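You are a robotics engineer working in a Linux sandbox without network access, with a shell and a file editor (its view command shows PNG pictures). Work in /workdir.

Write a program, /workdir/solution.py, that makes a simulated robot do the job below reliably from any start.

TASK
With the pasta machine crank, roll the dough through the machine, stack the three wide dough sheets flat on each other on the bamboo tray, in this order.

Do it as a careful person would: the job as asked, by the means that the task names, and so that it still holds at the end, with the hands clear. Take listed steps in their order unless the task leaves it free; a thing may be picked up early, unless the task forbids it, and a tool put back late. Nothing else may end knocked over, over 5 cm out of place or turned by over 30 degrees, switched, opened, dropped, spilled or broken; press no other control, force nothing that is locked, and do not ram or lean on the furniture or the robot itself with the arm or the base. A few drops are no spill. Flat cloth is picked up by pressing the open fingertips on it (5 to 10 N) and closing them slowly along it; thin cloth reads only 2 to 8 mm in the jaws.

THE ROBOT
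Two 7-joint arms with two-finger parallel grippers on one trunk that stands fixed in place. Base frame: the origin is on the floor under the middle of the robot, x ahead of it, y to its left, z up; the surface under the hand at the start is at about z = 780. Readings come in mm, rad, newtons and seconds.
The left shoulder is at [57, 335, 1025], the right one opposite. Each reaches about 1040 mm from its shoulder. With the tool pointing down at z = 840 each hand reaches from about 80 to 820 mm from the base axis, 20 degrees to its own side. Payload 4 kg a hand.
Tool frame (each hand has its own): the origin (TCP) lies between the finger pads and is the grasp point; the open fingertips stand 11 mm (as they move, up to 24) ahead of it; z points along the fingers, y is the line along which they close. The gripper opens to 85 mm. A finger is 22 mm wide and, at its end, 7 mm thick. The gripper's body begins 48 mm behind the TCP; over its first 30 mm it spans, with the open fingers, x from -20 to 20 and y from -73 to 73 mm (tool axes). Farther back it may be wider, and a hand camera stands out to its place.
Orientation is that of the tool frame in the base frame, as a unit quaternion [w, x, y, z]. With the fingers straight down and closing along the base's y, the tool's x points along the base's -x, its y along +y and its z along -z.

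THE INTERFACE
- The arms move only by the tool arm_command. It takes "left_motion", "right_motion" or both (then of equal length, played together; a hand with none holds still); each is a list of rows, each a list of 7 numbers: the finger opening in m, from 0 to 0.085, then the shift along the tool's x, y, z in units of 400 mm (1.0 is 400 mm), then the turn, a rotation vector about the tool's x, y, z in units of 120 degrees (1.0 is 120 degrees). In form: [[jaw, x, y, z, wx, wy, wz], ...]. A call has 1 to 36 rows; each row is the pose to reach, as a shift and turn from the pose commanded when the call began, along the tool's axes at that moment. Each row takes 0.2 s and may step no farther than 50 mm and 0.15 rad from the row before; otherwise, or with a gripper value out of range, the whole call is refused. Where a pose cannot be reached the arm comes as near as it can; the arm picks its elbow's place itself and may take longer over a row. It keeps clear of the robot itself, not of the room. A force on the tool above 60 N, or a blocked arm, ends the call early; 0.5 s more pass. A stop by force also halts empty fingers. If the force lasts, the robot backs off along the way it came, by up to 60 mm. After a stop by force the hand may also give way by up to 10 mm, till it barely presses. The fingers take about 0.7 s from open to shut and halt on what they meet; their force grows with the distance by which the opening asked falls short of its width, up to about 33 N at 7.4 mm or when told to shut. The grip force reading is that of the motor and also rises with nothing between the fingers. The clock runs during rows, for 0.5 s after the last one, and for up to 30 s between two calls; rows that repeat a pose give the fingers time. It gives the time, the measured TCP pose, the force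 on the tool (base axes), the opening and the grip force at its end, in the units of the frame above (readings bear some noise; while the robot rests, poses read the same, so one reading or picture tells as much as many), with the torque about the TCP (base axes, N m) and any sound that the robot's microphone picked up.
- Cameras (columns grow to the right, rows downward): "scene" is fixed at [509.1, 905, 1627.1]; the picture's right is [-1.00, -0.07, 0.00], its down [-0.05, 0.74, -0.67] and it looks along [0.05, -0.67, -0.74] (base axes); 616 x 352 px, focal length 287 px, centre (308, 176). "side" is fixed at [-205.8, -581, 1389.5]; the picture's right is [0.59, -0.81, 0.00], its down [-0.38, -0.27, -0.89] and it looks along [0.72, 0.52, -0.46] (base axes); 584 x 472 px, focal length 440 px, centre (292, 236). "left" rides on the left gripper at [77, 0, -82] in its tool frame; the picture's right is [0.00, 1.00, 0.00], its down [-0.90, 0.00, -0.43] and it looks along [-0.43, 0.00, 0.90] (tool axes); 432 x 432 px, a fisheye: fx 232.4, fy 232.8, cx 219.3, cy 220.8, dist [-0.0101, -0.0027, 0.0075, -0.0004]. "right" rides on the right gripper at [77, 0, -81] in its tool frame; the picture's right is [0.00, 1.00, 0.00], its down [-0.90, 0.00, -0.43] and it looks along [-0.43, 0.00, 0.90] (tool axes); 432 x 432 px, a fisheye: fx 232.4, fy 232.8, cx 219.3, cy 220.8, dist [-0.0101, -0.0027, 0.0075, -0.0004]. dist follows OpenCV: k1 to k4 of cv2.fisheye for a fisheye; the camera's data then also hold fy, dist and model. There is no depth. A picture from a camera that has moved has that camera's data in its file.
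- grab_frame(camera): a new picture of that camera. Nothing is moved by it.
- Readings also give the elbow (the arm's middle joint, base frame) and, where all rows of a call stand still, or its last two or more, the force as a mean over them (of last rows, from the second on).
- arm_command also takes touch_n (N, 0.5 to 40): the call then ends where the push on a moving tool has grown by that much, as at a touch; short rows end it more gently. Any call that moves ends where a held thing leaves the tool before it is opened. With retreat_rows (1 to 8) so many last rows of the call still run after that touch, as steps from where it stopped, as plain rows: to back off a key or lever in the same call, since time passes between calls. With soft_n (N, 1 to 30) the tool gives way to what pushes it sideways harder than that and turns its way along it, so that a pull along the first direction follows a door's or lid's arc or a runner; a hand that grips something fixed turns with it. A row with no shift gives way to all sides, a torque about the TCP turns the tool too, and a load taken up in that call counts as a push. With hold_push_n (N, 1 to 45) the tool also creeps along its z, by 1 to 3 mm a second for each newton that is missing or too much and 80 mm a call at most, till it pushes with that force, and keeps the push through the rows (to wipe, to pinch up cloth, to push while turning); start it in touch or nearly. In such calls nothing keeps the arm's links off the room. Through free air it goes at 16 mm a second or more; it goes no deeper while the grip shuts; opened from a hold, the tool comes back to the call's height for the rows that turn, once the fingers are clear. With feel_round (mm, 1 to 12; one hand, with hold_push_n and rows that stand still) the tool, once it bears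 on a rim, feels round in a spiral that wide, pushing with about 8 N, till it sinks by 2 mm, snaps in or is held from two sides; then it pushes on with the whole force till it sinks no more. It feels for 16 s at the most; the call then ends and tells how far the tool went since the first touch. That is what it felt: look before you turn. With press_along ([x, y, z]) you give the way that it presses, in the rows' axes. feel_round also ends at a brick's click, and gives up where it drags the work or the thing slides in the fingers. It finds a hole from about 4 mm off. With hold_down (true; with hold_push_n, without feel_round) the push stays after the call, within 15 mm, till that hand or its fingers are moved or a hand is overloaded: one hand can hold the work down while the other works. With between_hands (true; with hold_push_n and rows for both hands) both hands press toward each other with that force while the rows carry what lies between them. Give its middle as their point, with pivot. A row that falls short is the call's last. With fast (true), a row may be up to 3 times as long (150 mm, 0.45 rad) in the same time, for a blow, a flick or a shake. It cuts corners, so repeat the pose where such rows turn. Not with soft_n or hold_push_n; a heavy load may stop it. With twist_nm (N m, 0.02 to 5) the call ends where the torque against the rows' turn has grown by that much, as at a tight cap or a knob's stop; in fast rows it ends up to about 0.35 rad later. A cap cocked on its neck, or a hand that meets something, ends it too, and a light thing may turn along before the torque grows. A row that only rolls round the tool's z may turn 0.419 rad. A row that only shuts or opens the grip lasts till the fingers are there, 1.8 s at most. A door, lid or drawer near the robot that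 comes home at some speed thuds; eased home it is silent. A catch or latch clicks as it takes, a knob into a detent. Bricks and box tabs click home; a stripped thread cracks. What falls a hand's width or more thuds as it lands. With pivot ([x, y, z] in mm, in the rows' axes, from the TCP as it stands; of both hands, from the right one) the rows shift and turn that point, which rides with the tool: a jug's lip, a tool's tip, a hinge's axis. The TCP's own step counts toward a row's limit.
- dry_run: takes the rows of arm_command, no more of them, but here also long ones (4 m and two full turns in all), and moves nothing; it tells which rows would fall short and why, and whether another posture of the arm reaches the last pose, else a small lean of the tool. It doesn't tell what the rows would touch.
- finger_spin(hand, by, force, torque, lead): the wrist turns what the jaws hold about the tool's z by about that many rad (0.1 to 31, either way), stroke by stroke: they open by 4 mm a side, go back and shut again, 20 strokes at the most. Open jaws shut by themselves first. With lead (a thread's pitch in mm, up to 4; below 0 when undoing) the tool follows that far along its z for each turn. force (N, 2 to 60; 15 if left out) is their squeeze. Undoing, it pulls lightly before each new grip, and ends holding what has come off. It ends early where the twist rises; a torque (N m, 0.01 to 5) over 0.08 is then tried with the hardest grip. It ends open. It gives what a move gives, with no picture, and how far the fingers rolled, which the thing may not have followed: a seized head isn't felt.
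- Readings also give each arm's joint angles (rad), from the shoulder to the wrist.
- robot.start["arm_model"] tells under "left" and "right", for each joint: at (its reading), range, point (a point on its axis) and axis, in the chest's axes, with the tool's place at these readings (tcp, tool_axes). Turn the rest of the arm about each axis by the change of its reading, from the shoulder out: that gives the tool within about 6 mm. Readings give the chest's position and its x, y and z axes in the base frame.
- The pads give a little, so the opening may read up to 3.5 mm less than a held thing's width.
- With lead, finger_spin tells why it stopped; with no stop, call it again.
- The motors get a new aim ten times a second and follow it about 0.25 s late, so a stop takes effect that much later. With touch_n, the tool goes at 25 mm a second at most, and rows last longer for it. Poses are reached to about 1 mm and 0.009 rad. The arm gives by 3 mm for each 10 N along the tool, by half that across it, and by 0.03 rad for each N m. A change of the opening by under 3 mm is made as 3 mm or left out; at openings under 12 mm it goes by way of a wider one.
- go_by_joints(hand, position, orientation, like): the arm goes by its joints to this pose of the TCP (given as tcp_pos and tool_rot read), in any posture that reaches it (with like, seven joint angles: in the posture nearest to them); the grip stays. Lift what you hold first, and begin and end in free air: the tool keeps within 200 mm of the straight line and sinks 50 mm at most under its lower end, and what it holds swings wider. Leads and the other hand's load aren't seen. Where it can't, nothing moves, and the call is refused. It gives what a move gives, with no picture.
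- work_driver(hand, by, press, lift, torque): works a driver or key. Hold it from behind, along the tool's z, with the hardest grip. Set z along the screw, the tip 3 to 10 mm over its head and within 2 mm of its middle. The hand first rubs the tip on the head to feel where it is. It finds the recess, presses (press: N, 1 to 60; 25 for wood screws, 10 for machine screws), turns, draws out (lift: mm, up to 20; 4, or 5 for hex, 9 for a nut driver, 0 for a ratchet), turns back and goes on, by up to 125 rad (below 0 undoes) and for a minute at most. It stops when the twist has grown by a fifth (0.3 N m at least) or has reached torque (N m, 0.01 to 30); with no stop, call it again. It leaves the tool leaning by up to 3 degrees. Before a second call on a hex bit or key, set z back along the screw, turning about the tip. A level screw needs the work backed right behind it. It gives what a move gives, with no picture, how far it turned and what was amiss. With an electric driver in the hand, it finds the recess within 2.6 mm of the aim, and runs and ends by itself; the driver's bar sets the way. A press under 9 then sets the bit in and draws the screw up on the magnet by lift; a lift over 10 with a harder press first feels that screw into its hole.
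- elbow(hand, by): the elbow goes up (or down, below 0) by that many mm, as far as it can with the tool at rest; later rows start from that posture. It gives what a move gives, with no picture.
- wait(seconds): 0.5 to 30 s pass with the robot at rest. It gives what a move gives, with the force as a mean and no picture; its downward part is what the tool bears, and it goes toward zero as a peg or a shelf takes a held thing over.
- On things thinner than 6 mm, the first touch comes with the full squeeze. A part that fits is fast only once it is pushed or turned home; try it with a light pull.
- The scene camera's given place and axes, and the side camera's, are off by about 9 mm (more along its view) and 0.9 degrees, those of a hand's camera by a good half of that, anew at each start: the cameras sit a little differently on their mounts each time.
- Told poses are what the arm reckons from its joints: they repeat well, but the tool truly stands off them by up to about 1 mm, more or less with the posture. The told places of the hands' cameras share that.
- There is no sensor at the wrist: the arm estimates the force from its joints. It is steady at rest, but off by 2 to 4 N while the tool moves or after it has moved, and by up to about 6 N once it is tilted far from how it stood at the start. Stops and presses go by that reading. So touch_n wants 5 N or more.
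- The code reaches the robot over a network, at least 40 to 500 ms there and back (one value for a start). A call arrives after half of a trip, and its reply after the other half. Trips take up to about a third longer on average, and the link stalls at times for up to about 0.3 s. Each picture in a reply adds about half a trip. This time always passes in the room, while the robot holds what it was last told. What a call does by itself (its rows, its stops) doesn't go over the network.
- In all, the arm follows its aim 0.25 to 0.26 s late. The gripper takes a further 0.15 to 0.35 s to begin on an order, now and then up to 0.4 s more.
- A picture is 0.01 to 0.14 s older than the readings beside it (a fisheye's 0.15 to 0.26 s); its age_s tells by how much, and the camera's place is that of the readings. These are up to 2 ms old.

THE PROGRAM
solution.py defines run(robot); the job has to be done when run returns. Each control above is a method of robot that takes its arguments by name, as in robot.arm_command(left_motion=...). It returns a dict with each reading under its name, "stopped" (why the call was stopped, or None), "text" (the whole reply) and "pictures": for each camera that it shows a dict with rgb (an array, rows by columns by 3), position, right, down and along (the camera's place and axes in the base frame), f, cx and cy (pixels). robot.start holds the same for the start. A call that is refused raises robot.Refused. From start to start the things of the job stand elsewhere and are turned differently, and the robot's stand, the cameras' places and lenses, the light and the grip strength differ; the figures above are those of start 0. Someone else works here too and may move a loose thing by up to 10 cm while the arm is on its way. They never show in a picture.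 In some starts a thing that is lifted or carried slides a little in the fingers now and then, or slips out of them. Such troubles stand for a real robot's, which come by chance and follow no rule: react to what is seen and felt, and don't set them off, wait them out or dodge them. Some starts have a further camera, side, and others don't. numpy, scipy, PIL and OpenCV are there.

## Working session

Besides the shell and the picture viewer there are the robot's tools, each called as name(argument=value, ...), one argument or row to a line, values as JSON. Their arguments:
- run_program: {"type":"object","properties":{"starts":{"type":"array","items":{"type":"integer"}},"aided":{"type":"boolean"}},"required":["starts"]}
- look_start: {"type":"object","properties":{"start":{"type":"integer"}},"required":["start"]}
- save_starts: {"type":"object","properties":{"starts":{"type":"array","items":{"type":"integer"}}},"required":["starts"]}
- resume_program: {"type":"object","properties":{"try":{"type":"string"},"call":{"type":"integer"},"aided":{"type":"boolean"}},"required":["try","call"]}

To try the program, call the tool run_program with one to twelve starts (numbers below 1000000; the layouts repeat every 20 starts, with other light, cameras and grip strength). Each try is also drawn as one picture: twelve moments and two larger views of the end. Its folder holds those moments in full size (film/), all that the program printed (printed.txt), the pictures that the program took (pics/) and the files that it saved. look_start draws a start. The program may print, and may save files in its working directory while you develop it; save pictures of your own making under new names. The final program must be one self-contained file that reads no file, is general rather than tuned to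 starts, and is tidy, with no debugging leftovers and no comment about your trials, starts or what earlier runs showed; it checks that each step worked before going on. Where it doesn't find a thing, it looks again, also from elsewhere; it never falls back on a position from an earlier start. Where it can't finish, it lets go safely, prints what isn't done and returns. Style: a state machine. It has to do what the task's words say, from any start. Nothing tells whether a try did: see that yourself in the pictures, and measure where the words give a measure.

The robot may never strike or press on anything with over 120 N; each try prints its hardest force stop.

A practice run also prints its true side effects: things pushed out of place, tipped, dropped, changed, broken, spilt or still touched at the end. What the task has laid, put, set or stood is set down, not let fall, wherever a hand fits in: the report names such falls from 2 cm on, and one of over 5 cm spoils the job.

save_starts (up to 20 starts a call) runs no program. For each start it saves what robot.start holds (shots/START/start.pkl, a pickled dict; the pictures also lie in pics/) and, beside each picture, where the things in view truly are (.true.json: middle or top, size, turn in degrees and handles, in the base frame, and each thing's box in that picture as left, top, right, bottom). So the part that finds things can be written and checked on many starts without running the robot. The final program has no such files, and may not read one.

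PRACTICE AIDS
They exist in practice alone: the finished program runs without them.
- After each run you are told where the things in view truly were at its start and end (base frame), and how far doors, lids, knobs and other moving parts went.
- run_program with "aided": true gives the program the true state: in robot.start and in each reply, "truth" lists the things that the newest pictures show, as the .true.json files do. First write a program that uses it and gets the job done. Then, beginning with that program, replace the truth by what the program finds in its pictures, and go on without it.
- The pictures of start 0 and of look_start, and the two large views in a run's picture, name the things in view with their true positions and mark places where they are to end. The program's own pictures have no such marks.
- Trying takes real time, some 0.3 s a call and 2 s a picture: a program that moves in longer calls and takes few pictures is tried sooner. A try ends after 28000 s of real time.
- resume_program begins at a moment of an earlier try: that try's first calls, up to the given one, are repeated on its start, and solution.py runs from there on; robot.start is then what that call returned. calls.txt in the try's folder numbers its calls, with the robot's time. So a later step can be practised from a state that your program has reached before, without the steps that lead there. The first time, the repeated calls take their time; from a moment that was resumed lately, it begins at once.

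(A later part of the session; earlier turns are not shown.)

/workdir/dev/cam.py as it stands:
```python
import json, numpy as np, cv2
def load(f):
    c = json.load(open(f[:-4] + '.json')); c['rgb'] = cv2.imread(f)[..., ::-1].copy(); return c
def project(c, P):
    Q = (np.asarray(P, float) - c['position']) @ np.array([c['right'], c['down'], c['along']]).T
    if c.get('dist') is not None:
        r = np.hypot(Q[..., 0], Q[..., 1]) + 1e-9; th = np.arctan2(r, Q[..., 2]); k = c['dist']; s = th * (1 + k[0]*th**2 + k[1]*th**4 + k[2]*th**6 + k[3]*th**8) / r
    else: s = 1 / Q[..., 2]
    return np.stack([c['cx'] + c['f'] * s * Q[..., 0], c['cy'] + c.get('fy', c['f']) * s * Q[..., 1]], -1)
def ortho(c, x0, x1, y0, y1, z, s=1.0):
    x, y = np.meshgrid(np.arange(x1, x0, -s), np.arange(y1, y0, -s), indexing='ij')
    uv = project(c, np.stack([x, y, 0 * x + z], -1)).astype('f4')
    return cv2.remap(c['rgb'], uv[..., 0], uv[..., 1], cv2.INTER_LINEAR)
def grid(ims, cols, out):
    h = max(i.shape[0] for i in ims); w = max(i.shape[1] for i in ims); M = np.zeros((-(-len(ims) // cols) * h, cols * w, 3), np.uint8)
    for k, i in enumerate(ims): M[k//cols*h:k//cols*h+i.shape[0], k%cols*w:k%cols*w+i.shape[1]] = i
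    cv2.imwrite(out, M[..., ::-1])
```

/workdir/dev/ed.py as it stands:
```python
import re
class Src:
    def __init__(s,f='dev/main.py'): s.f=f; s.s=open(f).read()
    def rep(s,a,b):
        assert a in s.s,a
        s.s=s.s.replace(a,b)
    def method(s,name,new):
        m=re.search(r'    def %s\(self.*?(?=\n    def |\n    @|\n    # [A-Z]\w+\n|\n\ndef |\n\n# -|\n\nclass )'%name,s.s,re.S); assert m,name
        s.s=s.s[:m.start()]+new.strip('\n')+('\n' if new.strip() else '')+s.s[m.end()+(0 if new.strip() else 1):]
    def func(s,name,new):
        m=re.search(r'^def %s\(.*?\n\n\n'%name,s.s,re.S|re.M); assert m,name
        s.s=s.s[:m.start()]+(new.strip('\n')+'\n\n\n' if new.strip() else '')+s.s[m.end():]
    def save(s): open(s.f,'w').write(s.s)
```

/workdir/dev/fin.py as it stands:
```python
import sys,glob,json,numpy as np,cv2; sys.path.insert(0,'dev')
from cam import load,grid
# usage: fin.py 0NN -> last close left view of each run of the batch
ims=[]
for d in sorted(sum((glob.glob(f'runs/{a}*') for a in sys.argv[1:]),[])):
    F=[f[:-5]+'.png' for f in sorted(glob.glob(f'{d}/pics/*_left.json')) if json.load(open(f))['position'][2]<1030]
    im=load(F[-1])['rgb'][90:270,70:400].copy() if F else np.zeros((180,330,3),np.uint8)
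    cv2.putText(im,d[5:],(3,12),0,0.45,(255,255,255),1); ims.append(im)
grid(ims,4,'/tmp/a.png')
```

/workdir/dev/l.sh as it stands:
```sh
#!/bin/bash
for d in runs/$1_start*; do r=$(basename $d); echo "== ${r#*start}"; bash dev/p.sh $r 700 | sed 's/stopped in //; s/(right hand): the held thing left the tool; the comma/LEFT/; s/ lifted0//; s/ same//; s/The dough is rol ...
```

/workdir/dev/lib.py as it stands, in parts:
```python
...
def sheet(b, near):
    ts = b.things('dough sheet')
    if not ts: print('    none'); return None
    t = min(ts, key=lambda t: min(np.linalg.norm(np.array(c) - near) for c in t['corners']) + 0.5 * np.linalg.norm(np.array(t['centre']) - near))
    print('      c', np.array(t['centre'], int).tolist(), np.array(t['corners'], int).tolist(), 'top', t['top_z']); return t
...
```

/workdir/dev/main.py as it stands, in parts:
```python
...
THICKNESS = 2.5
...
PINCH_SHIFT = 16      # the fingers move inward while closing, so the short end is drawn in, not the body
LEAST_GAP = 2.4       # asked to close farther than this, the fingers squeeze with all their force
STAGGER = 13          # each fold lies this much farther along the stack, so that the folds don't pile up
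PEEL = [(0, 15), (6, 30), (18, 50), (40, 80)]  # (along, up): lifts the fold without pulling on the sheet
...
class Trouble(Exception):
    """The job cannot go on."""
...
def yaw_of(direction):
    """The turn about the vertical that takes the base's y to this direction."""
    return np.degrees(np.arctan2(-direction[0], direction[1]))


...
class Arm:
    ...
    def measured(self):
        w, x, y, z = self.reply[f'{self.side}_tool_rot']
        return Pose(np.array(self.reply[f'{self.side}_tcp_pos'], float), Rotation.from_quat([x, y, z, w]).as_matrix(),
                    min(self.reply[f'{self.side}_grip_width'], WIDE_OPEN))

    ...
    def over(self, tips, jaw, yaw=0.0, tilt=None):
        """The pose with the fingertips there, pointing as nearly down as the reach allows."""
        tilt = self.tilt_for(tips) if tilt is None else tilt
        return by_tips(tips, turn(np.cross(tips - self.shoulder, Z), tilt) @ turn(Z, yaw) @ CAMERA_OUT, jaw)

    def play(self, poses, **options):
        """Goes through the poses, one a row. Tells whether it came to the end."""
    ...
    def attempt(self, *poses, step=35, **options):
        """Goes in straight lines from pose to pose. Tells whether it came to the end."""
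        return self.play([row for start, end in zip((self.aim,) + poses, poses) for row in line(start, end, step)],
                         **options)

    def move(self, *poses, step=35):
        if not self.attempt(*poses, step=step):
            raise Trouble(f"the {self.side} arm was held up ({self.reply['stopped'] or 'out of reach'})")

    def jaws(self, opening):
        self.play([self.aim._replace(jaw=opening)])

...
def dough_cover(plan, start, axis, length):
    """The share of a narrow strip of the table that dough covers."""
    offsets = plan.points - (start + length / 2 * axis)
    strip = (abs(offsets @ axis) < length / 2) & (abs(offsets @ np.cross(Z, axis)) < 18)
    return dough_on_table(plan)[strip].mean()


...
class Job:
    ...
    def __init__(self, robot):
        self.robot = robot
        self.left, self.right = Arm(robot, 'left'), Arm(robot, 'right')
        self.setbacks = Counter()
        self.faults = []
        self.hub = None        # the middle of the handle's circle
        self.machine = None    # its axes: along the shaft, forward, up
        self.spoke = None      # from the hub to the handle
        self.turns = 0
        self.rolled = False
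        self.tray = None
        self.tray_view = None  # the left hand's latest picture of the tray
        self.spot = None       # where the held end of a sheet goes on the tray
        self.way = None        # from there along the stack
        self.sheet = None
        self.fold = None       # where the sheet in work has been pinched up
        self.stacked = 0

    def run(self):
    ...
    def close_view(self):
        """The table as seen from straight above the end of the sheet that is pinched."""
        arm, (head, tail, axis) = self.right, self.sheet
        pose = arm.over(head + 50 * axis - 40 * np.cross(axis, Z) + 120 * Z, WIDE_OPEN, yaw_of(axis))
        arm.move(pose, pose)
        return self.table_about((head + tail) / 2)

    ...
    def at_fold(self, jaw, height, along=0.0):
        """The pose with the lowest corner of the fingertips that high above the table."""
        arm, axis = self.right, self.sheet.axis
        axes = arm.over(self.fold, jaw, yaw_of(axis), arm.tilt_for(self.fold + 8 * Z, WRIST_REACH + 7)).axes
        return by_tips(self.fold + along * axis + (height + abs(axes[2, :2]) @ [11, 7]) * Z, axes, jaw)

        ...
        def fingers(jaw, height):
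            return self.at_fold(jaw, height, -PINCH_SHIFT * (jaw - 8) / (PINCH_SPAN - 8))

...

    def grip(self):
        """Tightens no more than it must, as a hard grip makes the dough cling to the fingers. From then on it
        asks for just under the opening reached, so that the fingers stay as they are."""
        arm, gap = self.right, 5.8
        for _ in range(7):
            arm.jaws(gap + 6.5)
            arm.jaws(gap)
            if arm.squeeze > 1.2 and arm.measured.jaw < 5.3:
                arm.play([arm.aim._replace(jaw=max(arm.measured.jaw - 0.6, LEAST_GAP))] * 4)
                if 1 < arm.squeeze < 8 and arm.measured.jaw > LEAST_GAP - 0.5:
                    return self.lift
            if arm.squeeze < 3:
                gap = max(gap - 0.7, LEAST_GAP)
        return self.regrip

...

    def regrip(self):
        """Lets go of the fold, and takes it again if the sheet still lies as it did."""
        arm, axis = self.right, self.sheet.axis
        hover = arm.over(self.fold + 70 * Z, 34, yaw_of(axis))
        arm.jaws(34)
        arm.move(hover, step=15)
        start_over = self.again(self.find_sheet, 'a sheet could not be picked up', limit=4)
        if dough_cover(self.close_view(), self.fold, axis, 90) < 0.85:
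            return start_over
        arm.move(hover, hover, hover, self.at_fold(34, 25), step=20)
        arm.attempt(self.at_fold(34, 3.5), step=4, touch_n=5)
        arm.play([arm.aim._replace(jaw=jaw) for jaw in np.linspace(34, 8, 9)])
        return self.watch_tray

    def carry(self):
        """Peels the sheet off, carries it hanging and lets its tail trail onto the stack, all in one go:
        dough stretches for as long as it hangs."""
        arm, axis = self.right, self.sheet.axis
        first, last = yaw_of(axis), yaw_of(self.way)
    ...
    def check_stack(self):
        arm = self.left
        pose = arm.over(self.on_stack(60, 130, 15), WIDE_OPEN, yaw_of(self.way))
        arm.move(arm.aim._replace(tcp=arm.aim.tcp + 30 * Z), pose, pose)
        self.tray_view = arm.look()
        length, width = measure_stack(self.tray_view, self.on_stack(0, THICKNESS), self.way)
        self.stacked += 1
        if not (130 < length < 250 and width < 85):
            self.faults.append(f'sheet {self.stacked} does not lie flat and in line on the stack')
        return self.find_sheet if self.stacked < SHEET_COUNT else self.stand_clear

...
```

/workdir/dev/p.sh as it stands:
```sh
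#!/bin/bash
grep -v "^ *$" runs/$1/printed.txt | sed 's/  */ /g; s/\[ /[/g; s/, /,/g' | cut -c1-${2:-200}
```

run_program(
  starts=[62,65,83,95,61],
  aided=true,
)

```text
start 62: the program ran to its end; ended at 170 s after 67 calls; force stops 0; side effects: dough sheet is still touched; picture: runs/036_start62/film.png
truly, at the start (base frame, mm): pasta machine crank middle [503.0, -495.0, 871.0], turned to -0.0 degrees (shut 0.0, open 360.0); flattened dough piece middle [532.0, -547.0, 901.0]; dough sheet middle [804.0, -276.0, 782.0]; dough sheet middle [740.0, -286.0, 782.0]; dough sheet middle [676.0, -285.0, 782.0]; bamboo tray middle [645.0, 463.0, 796.0], turned -94.0 degrees; dough lump middle [616.0, 74.0, 827.0]; floury dough bowl middle [608.0, 58.0, 827.0], turned -90.0 degrees; purple spatula middle [522.0, -296.0, 784.0], turned -151.0 degrees; plain roller middle [566.0, -548.0, 880.0], turned to -0.0 degrees (shut 0.0, open 360.0); rested dough strip middle [762.0, 314.0, 791.0], its own corners [[681.0, 337.0, 791.0], [678.0, 309.0, 791.0], [843.0, 291.0, 790.0], [846.0, 320.0, 791.0]], 100% lying open; dough ball middle [797.0, 105.0, 797.0]; left wide noodle roller middle [563.0, -600.0, 887.0], turned to 0.0 degrees (shut 0.0, open 360.0); thickness dial middle [668.0, -536.0, 880.0], turned to 45.0 degrees (shut 0.0, open 270.0); dough ball middle [811.0, 57.0, 797.0]; right wide noodle roller middle [562.0, -617.0, 887.0], turned to 0.0 degrees (shut 0.0, open 360.0)
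truly, at the end (base frame, mm): pasta machine crank middle [503.0, -495.0, 871.0], turned to -0.0 degrees (shut 0.0, open 360.0); flattened dough piece middle [532.0, -547.0, 901.0]; dough sheet middle [804.0, -276.0, 782.0]; dough sheet middle [740.0, -286.0, 782.0]; dough sheet middle [539.0, 433.0, 842.0]; bamboo tray middle [645.0, 463.0, 796.0], turned -94.0 degrees; rested dough strip middle [763.0, 390.0, 791.0], its own corners [[675.0, 410.0, 790.0], [674.0, 380.0, 791.0], [851.0, 370.0, 791.0], [852.0, 401.0, 791.0]], 100% lying open; rested dough strip middle [777.0, 427.0, 791.0], its own corners [[699.0, 448.0, 790.0], [697.0, 421.0, 791.0], [854.0, 407.0, 791.0], [856.0, 434.0, 791.0]], 100% lying open; rested dough strip middle [762.0, 314.0, 791.0], its own corners [[681.0, 337.0, 791.0], [678.0, 309.0, 791.0], [843.0, 291.0, 790.0], [846.0, 320.0, 791.0]], 100% lying open; rested dough strip middle [776.0, 351.0, 791.0], its own corners [[702.0, 370.0, 791.0], [701.0, 344.0, 790.0], [849.0, 333.0, 790.0], [850.0, 359.0, 790.0]], 100% lying open; dough lump middle [616.0, 74.0, 827.0]; floury dough bowl middle [608.0, 58.0, 827.0], turned -90.0 degrees; rolling pin middle [710.0, 735.0, 808.0], turned 0.0 degrees; dough ball middle [797.0, 105.0, 797.0]
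truly, parts that move: pasta machine crank turns from 0 (shut) to 360 (open) degrees: -0 at the start, -0 to -0 on the way, -0 at the end; plain roller turns from 0 (shut) to 360 (open) degrees: -0 at the start, -0 to -0 on the way, -0 at the end; left wide noodle roller turns from 0 (shut) to 360 (open) degrees: 0 at the start, 0 to 0 on the way, 0 at the end; thickness dial turns from 0 (shut) to 270 (open) degrees: 45 at the start, 45 to 45 on the way, 45 at the end; right wide noodle roller turns from 0 (shut) to 360 (open) degrees: 0 at the start, 0 to 0 on the way, 0 at the end; left fine noodle roller turns from 0 (shut) to 360 (open) degrees: 0 at the start, 0 to 0 on the way, 0 at the end; right fine noodle roller turns from 0 (shut) to 360 (open) degrees: 0 at the start, 0 to 0 on the way, 0 at the end

start 65: the program ran to its end; ended at 161 s after 64 calls; force stops 1, the hardest at 60 N; side effects: dough sheet is still touched; picture: runs/036_start65/film.png
truly, at the start (base frame, mm): pasta machine crank middle [503.0, -595.0, 871.0], turned to -0.0 degrees (shut 0.0, open 360.0); flattened dough piece middle [532.0, -647.0, 901.0]; dough sheet middle [804.0, -376.0, 782.0]; dough sheet middle [740.0, -386.0, 782.0]; dough sheet middle [676.0, -385.0, 782.0]; bamboo tray middle [678.0, 338.0, 796.0], turned -87.0 degrees; floury dough bowl middle [608.0, -42.0, 827.0], turned -90.0 degrees; dough lump middle [616.0, -26.0, 827.0]; purple spatula middle [522.0, -396.0, 784.0], turned -151.0 degrees; plain roller middle [566.0, -648.0, 880.0], turned to -0.0 degrees (shut 0.0, open 360.0)
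truly, at the end (base frame, mm): pasta machine crank middle [503.0, -595.0, 871.0], turned to -0.0 degrees (shut 0.0, open 360.0); flattened dough piece middle [532.0, -647.0, 901.0]; dough sheet middle [804.0, -376.0, 782.0]; dough sheet middle [701.0, 202.0, 956.0]; dough sheet middle [598.0, 304.0, 792.0]; bamboo tray middle [678.0, 338.0, 796.0], turned -87.0 degrees; rested dough strip middle [812.0, 204.0, 791.0], its own corners [[728.0, 218.0, 791.0], [729.0, 189.0, 791.0], [895.0, 191.0, 790.0], [894.0, 220.0, 791.0]], 100% lying open; rested dough strip middle [821.0, 242.0, 791.0], its own corners [[745.0, 252.0, 790.0], [747.0, 226.0, 790.0], [896.0, 233.0, 790.0], [894.0, 259.0, 790.0]], 100% lying open; rested dough strip middle [804.0, 280.0, 791.0], its own corners [[714.0, 289.0, 790.0], [717.0, 259.0, 791.0], [893.0, 271.0, 791.0], [890.0, 302.0, 791.0]], 100% lying open; rested dough strip middle [813.0, 318.0, 791.0], its own corners [[733.0, 330.0, 790.0], [734.0, 303.0, 791.0], [892.0, 307.0, 791.0], [891.0, 334.0, 791.0]], 100% lying open; dough lump middle [616.0, -26.0, 827.0]; dough ball middle [797.0, 5.0, 797.0]; floury dough bowl middle [608.0, -42.0, 827.0], turned -90.0 degrees; dough ball middle [853.0, 11.0, 796.0]; dough ball middle [811.0, -43.0, 797.0]; dough ball middle [899.0, 13.0, 796.0]
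truly, parts that move: pasta machine crank turns from 0 (shut) to 360 (open) degrees: -0 at the start, -0 to -0 on the way, -0 at the end; plain roller turns from 0 (shut) to 360 (open) degrees: -0 at the start, -0 to -0 on the way, -0 at the end; right wide noodle roller turns from 0 (shut) to 360 (open) degrees: 0 at the start, 0 to 0 on the way, 0 at the end; left fine noodle roller turns from 0 (shut) to 360 (open) degrees: 0 at the start, 0 to 0 on the way, 0 at the end; right fine noodle roller turns from 0 (shut) to 360 (open) degrees: 0 at the start, 0 to 0 on the way, 0 at the end; thickness dial turns from 0 (shut) to 270 (open) degrees: 45 at the start, 45 to 45 on the way, 45 at the end; left wide noodle roller turns from 0 (shut) to 360 (open) degrees: 0 at the start, 0 to 0 on the way, 0 at the end

start 83: the program ran to its end; ended at 248 s after 95 calls; force stops 0; side effects: none; picture: runs/036_start83/film.png
truly, at the start (base frame, mm): pasta machine crank middle [503.0, -445.0, 871.0], turned to -0.0 degrees (shut 0.0, open 360.0); flattened dough piece middle [532.0, -497.0, 901.0]; dough sheet middle [804.0, -226.0, 782.0]; dough sheet middle [740.0, -236.0, 782.0]; dough sheet middle [676.0, -235.0, 782.0]; bamboo tray middle [727.0, 509.0, 796.0], turned -92.0 degrees; dough lump middle [616.0, 124.0, 827.0]; floury dough bowl middle [608.0, 108.0, 827.0], turned -90.0 degrees; purple spatula middle [522.0, -246.0, 784.0], turned -151.0 degrees; plain roller middle [566.0, -498.0, 880.0], turned to -0.0 degrees (shut 0.0, open 360.0); thickness dial middle [668.0, -486.0, 880.0], turned to 45.0 degrees (shut 0.0, open 270.0)
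truly, at the end (base frame, mm): pasta machine crank middle [503.0, -445.0, 871.0], turned to -0.0 degrees (shut 0.0, open 360.0); flattened dough piece middle [532.0, -497.0, 901.0]; dough sheet middle [592.0, 463.0, 799.0]; dough sheet middle [591.0, 450.0, 795.0]; dough sheet middle [586.0, 448.0, 792.0]; bamboo tray middle [727.0, 509.0, 796.0], turned -92.0 degrees; thickness dial middle [668.0, -486.0, 880.0], turned to 45.0 degrees (shut 0.0, open 270.0); pepper packet middle [813.0, -476.0, 820.0]; purple spatula middle [522.0, -246.0, 784.0], turned -151.0 degrees; baking powder lid middle [750.0, -535.0, 884.0], turned 100.0 degrees; margarine lid middle [865.0, -513.0, 866.0], turned -65.0 degrees; dough ball middle [864.0, -43.0, 795.0]; baking powder tub middle [750.0, -535.0, 835.0], turned 100.0 degrees; plain roller middle [566.0, -498.0, 880.0], turned to -0.0 degrees (shut 0.0, open 360.0); margarine tub middle [865.0, -513.0, 826.0], turned -65.0 degrees; blue plastic basin middle [814.0, -536.0, 829.0], turned -90.0 degrees
truly, parts that move: pasta machine crank turns from 0 (shut) to 360 (open) degrees: -0 at the start, -0 to -0 on the way, -0 at the end; plain roller turns from 0 (shut) to 360 (open) degrees: -0 at the start, -0 to -0 on the way, -0 at the end; thickness dial turns from 0 (shut) to 270 (open) degrees: 45 at the start, 45 to 45 on the way, 45 at the end; right wide noodle roller turns from 0 (shut) to 360 (open) degrees: 0 at the start, 0 to 0 on the way, 0 at the end; left fine noodle roller turns from 0 (shut) to 360 (open) degrees: 0 at the start, 0 to 0 on the way, 0 at the end; right fine noodle roller turns from 0 (shut) to 360 (open) degrees: 0 at the start, 0 to 0 on the way, 0 at the end; left wide noodle roller turns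 from 0 (shut) to 360 (open) degrees: 0 at the start, 0 to 0 on the way, 0 at the end

start 95: the program ran to its end; ended at 88 s after 38 calls; force stops 1, the hardest at 60 N; side effects: dough sheet is still touched; picture: runs/036_start95/film.png
truly, at the start (base frame, mm): pasta machine crank middle [503.0, -495.0, 871.0], turned to -0.0 degrees (shut 0.0, open 360.0); flattened dough piece middle [532.0, -547.0, 901.0]; dough sheet middle [804.0, -276.0, 782.0]; dough sheet middle [740.0, -286.0, 782.0]; dough sheet middle [676.0, -285.0, 782.0]; bamboo tray middle [723.0, 479.0, 796.0], turned -90.0 degrees; dough lump middle [616.0, 74.0, 827.0]; floury dough bowl middle [608.0, 58.0, 827.0], turned -90.0 degrees; purple spatula middle [522.0, -296.0, 784.0], turned -151.0 degrees; dough ball middle [797.0, 105.0, 797.0]; dough ball middle [811.0, 57.0, 797.0]; dough ball middle [853.0, 111.0, 796.0]; dough ball middle [859.0, 54.0, 795.0]; dough ball middle [867.0, 9.0, 797.0]; dough ball middle [899.0, 113.0, 796.0]; plain roller middle [566.0, -548.0, 880.0], turned to -0.0 degrees (shut 0.0, open 360.0)
truly, at the end (base frame, mm): pasta machine crank middle [503.0, -495.0, 871.0], turned to -0.0 degrees (shut 0.0, open 360.0); flattened dough piece middle [532.0, -547.0, 901.0]; dough sheet middle [804.0, -276.0, 782.0]; dough sheet middle [740.0, -286.0, 782.0]; dough sheet middle [662.0, 91.0, 944.0]; bamboo tray middle [723.0, 479.0, 796.0], turned -90.0 degrees; dough lump middle [615.0, 74.0, 827.0]; floury dough bowl middle [608.0, 58.0, 827.0], turned -90.0 degrees; dough ball middle [797.0, 105.0, 797.0]; dough ball middle [811.0, 57.0, 797.0]; dough ball middle [853.0, 111.0, 796.0]; dough ball middle [859.0, 54.0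, 795.0]; dough ball middle [867.0, 9.0, 797.0]; dough ball middle [899.0, 113.0, 796.0]; dough ball middle [862.0, -39.0, 795.0]; dough ball middle [906.0, 64.0, 797.0]
truly, parts that move: pasta machine crank turns from 0 (shut) to 360 (open) degrees: -0 at the start, -0 to -0 on the way, -0 at the end; plain roller turns from 0 (shut) to 360 (open) degrees: -0 at the start, -0 to -0 on the way, -0 at the end; left wide noodle roller turns from 0 (shut) to 360 (open) degrees: 0 at the start, 0 to 0 on the way, 0 at the end; right wide noodle roller turns from 0 (shut) to 360 (open) degrees: 0 at the start, 0 to 0 on the way, 0 at the end; left fine noodle roller turns from 0 (shut) to 360 (open) degrees: 0 at the start, 0 to 0 on the way, 0 at the end; right fine noodle roller turns from 0 (shut) to 360 (open) degrees: 0 at the start, 0 to 0 on the way, 0 at the end; thickness dial turns from 0 (shut) to 270 (open) degrees: 45 at the start, 45 to 45 on the way, 45 at the end

start 61: the program ran to its end; ended at 141 s after 63 calls; force stops 1, the hardest at 60 N; side effects: none; picture: runs/036_start61/film.png
truly, at the start (base frame, mm): pasta machine crank middle [503.0, -495.0, 871.0], turned to -0.0 degrees (shut 0.0, open 360.0); flattened dough piece middle [532.0, -547.0, 901.0]; dough sheet middle [804.0, -276.0, 782.0]; dough sheet middle [740.0, -286.0, 782.0]; dough sheet middle [676.0, -285.0, 782.0]; bamboo tray middle [636.0, 440.0, 796.0], turned -83.0 degrees; purple spatula middle [522.0, -296.0, 784.0], turned -151.0 degrees; dough lump middle [616.0, 74.0, 827.0]; floury dough bowl middle [608.0, 58.0, 827.0], turned -90.0 degrees; plain roller middle [566.0, -548.0, 880.0], turned to -0.0 degrees (shut 0.0, open 360.0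); thickness dial middle [668.0, -536.0, 880.0], turned to 45.0 degrees (shut 0.0, open 270.0); left wide noodle roller middle [563.0, -600.0, 887.0], turned to 0.0 degrees (shut 0.0, open 360.0); right wide noodle roller middle [562.0, -617.0, 887.0], turned to 0.0 degrees (shut 0.0, open 360.0); left fine noodle roller middle [561.0, -635.0, 887.0], turned to 0.0 degrees (shut 0.0, open 360.0); dough ball middle [797.0, 105.0, 797.0]
truly, at the end (base frame, mm): pasta machine crank middle [503.0, -495.0, 871.0], turned to -0.0 degrees (shut 0.0, open 360.0); flattened dough piece middle [532.0, -547.0, 901.0]; dough sheet middle [804.0, -276.0, 782.0]; dough sheet middle [735.0, -172.0, 789.0]; dough sheet middle [544.0, 392.0, 792.0]; bamboo tray middle [636.0, 440.0, 796.0], turned -83.0 degrees; dough ball middle [864.0, -93.0, 795.0]; dough ball middle [862.0, -39.0, 795.0]; dough ball middle [910.0, -85.0, 795.0]; purple spatula middle [522.0, -296.0, 784.0], turned -151.0 degrees; dough ball middle [909.0, -37.0, 796.0]; dough ball middle [867.0, 9.0, 797.0]; dough ball middle [811.0, 57.0, 797.0]; floury dough bowl middle [608.0, 58.0, 827.0], turned -90.0 degrees; dough lump middle [616.0, 74.0, 827.0]; dough ball middle [911.0, 16.0, 796.0]
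truly, parts that move: pasta machine crank turns from 0 (shut) to 360 (open) degrees: -0 at the start, -0 to -0 on the way, -0 at the end; plain roller turns from 0 (shut) to 360 (open) degrees: -0 at the start, -0 to -0 on the way, -0 at the end; thickness dial turns from 0 (shut) to 270 (open) degrees: 45 at the start, 45 to 45 on the way, 45 at the end; left wide noodle roller turns from 0 (shut) to 360 (open) degrees: 0 at the start, 0 to 0 on the way, 0 at the end; right wide noodle roller turns from 0 (shut) to 360 (open) degrees: 0 at the start, 0 to 0 on the way, 0 at the end; left fine noodle roller turns from 0 (shut) to 360 (open) degrees: 0 at the start, 0 to 0 on the way, 0 at the end; right fine noodle roller turns from 0 (shut) to 360 (open) degrees: 0 at the start, 0 to 0 on the way, 0 at the end
```

```bash
cd /workdir; bash dev/l.sh 036 500| grep -v "hub"; python3 dev/fin.py 036
```

```text
== 61
tray err [-6. 4.9] tilt 16
pinch 7.7/0.3 [0.0]2.9/5.6 lift 2.4/4.8 carry 2.4/4.2 lay 20.5/0.0 #34 wit top22 [-30 -30 156 168] stack[209 61] che top10 [-32 -32 156 168] t103.8 wall387
pinch 7.3/0.6 [0.0]0.9/37.2 lift 0.4/36.9 << row 7 the force on the tool passed it>> Not done: the right arm was held up while it carried a sheet; only 1 of 3 sheets are stacked
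== 62
tray err [-2.9 3.4] tilt 22
pinch 5.6/0.9 [0.0]3.7/3.1 lift 0.3/29.7 carry 0.0/27.0 lay 18.0/0.0 #34 lifted870 wit top100 [0 9 122 135] lifted1122 wit top108 [2 10 106 121] lifted1310 wit top98 [11 13 99 114] lifted805 Not done: a sheet clings to the fingers; only 0 of 3 sheets are stacked
== 65
tray err [-2.9 2.4] tilt 6
pinch 6.1/1.2 [0.0]3.2/4.6 lift 2.9/3.3 carry 2.9/3.8 lay 19.5/0.0 #34 wit top18 [-29 -26 185 191] stack[225 57] che top10 [-29 -25 185 191] t106.0 wall375
pinch 5.1/1.0 [0.0]3.5/3.0 lift 1.3/24.6 << row 16 the force on the tool passed it>> Not done: the right arm was held up while it carried a sheet; only 1 of 3 sheets are stacked
== 83
tray err [-7.7 7.5] tilt 30
pinch 6.8/0.8 [0.0]3.2/5.2 lift 2.8/4.4 carry 2.8/4.1 lay 19.2/0.1 #34 wit top18 [-32 -30 139 148] stack[186 62] che top10 [-33 -17 139 148] t113.1 wall397
pinch 6.8/1.5 [0.0]2.8/7.0 lift 2.8/5.4 carry 2.4/5.9 lay 19.2/0.0 #60 wit top31 [3 6 147 148] stack[189 64] che top17 [0 4 135 147] t178.3 wall687
pinch 6.0/1.1 [0.0]2.8/3.3 lift 2.8/3.3 carry 2.8/3.0 lay 19.2/0.1 #86 wit top29 [-1 10 136 157] stack[193 71] che top18 [-2 10 136 157] t244.1 wall1009
OK
== 95
tray err [-9. -2.] tilt 23
pinch 6.0/1.2 [0.0]0.4/43.8 lift 0.0/43.7 << row 13 the force on the tool passed it>> Not done: the right arm was held up while it carried a sheet; only 0 of 3 sheets are stacked
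```

View /tmp/a.png

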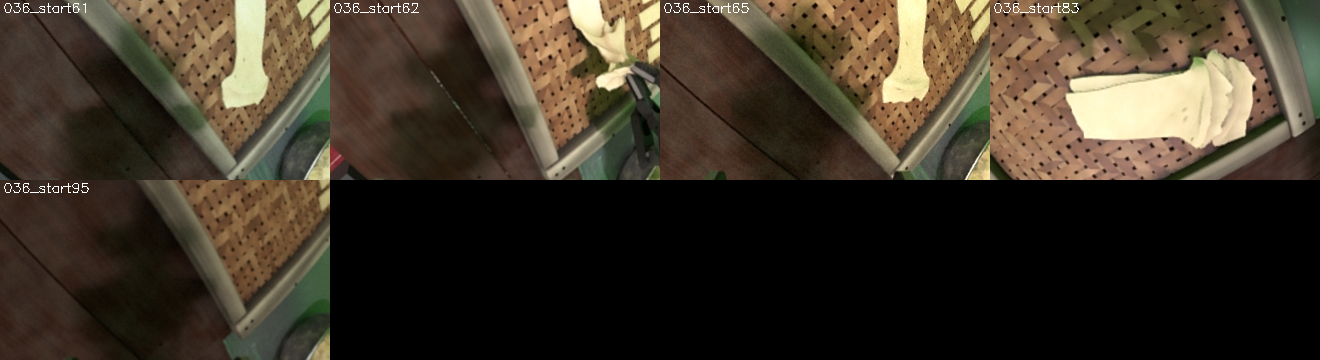

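```bash
cd /workdir; python3 - <<'E'
import sys; sys.path.insert(0,'dev')
from ed import Src
s=Src()
s.rep("""LEAST_GAP = 2.4       # asked to close farther than this, the fingers squeeze with all their force
""","""GAPS = [5.8, 5.0, 4.3, 3.7, 3.7]               # openings that are tried on a fold, one after the other
THIN_GAPS = [3.4, 3.4, 3.2, 3.2, 3.0, 3.0, 2.7, 2.7]
REGRIP_SHIFTS = [9, -18, 9, 0]                 # along the fold, to dough that has not been squeezed yet
""")
s.method('grip','''
    def grip(self):
        """Tightens no more than it must, as a hard grip makes the dough cling to the fingers. From then on it
        asks for just under the opening reached, so that the fingers stay as they are."""
        arm = self.right
        for gap in GAPS + THIN_GAPS * (self.regrips > 2):
            arm.jaws(gap + 6.5)
            arm.jaws(gap)
            if arm.squeeze > 1.2 and arm.measured.jaw < 5.3:
                arm.play([arm.aim._replace(jaw=max(arm.measured.jaw - 0.6, THICKNESS))] * 4)
                if 0.9 < arm.squeeze < 8 and arm.measured.jaw > THICKNESS - 0.6:
                    return self.lift
        return self.regrip
''')
s.method('regrip','''
    def regrip(self):
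        """Lets go of the fold, and takes it again if the sheet still lies as it did."""
        arm, axis = self.right, self.sheet.axis
        arm.jaws(34)
        arm.move(arm.over(self.fold + 70 * Z, 34, yaw_of(axis)), step=15)
        if self.regrips == len(REGRIP_SHIFTS):
            raise Trouble('a sheet could not be picked up')
        self.regrips += 1
        if dough_cover(self.close_view(), self.fold + 15 * axis, axis, 80) < 0.85:
            return self.find_sheet
        self.fold = self.fold + REGRIP_SHIFTS[self.regrips - 1] * np.cross(Z, axis)
        hover = arm.over(self.fold + 70 * Z, 34, yaw_of(axis))
        arm.move(hover, hover, hover, self.at_fold(34, 25), step=20)
        arm.attempt(self.at_fold(34, 3.5), step=4, touch_n=5)
        arm.play([arm.aim._replace(jaw=jaw) for jaw in np.linspace(34, 12, 7)])
        return self.watch_tray
''')
s.rep("""        self.stacked = 0
""","""        self.regrips = 0
        self.stacked = 0
""")
s.rep("        self.stacked += 1\n","        self.stacked, self.regrips = self.stacked + 1, 0\n")
s.save()
E
python3 - <<'E'
import re
f='/workdir/dev/fin.py'; s=open(f).read()
s=s.replace("if json.load(open(f))['position'][2]<1030]","if json.load(open(f))['position'][2]<1030 and abs(json.load(open(f))['right'][2])<0.1]"); open(f,'w').write(s)
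E
cat dev/main.py dev/wrap.py > solution.py; python3 -c "import solution"
```

```text
(no output)
```

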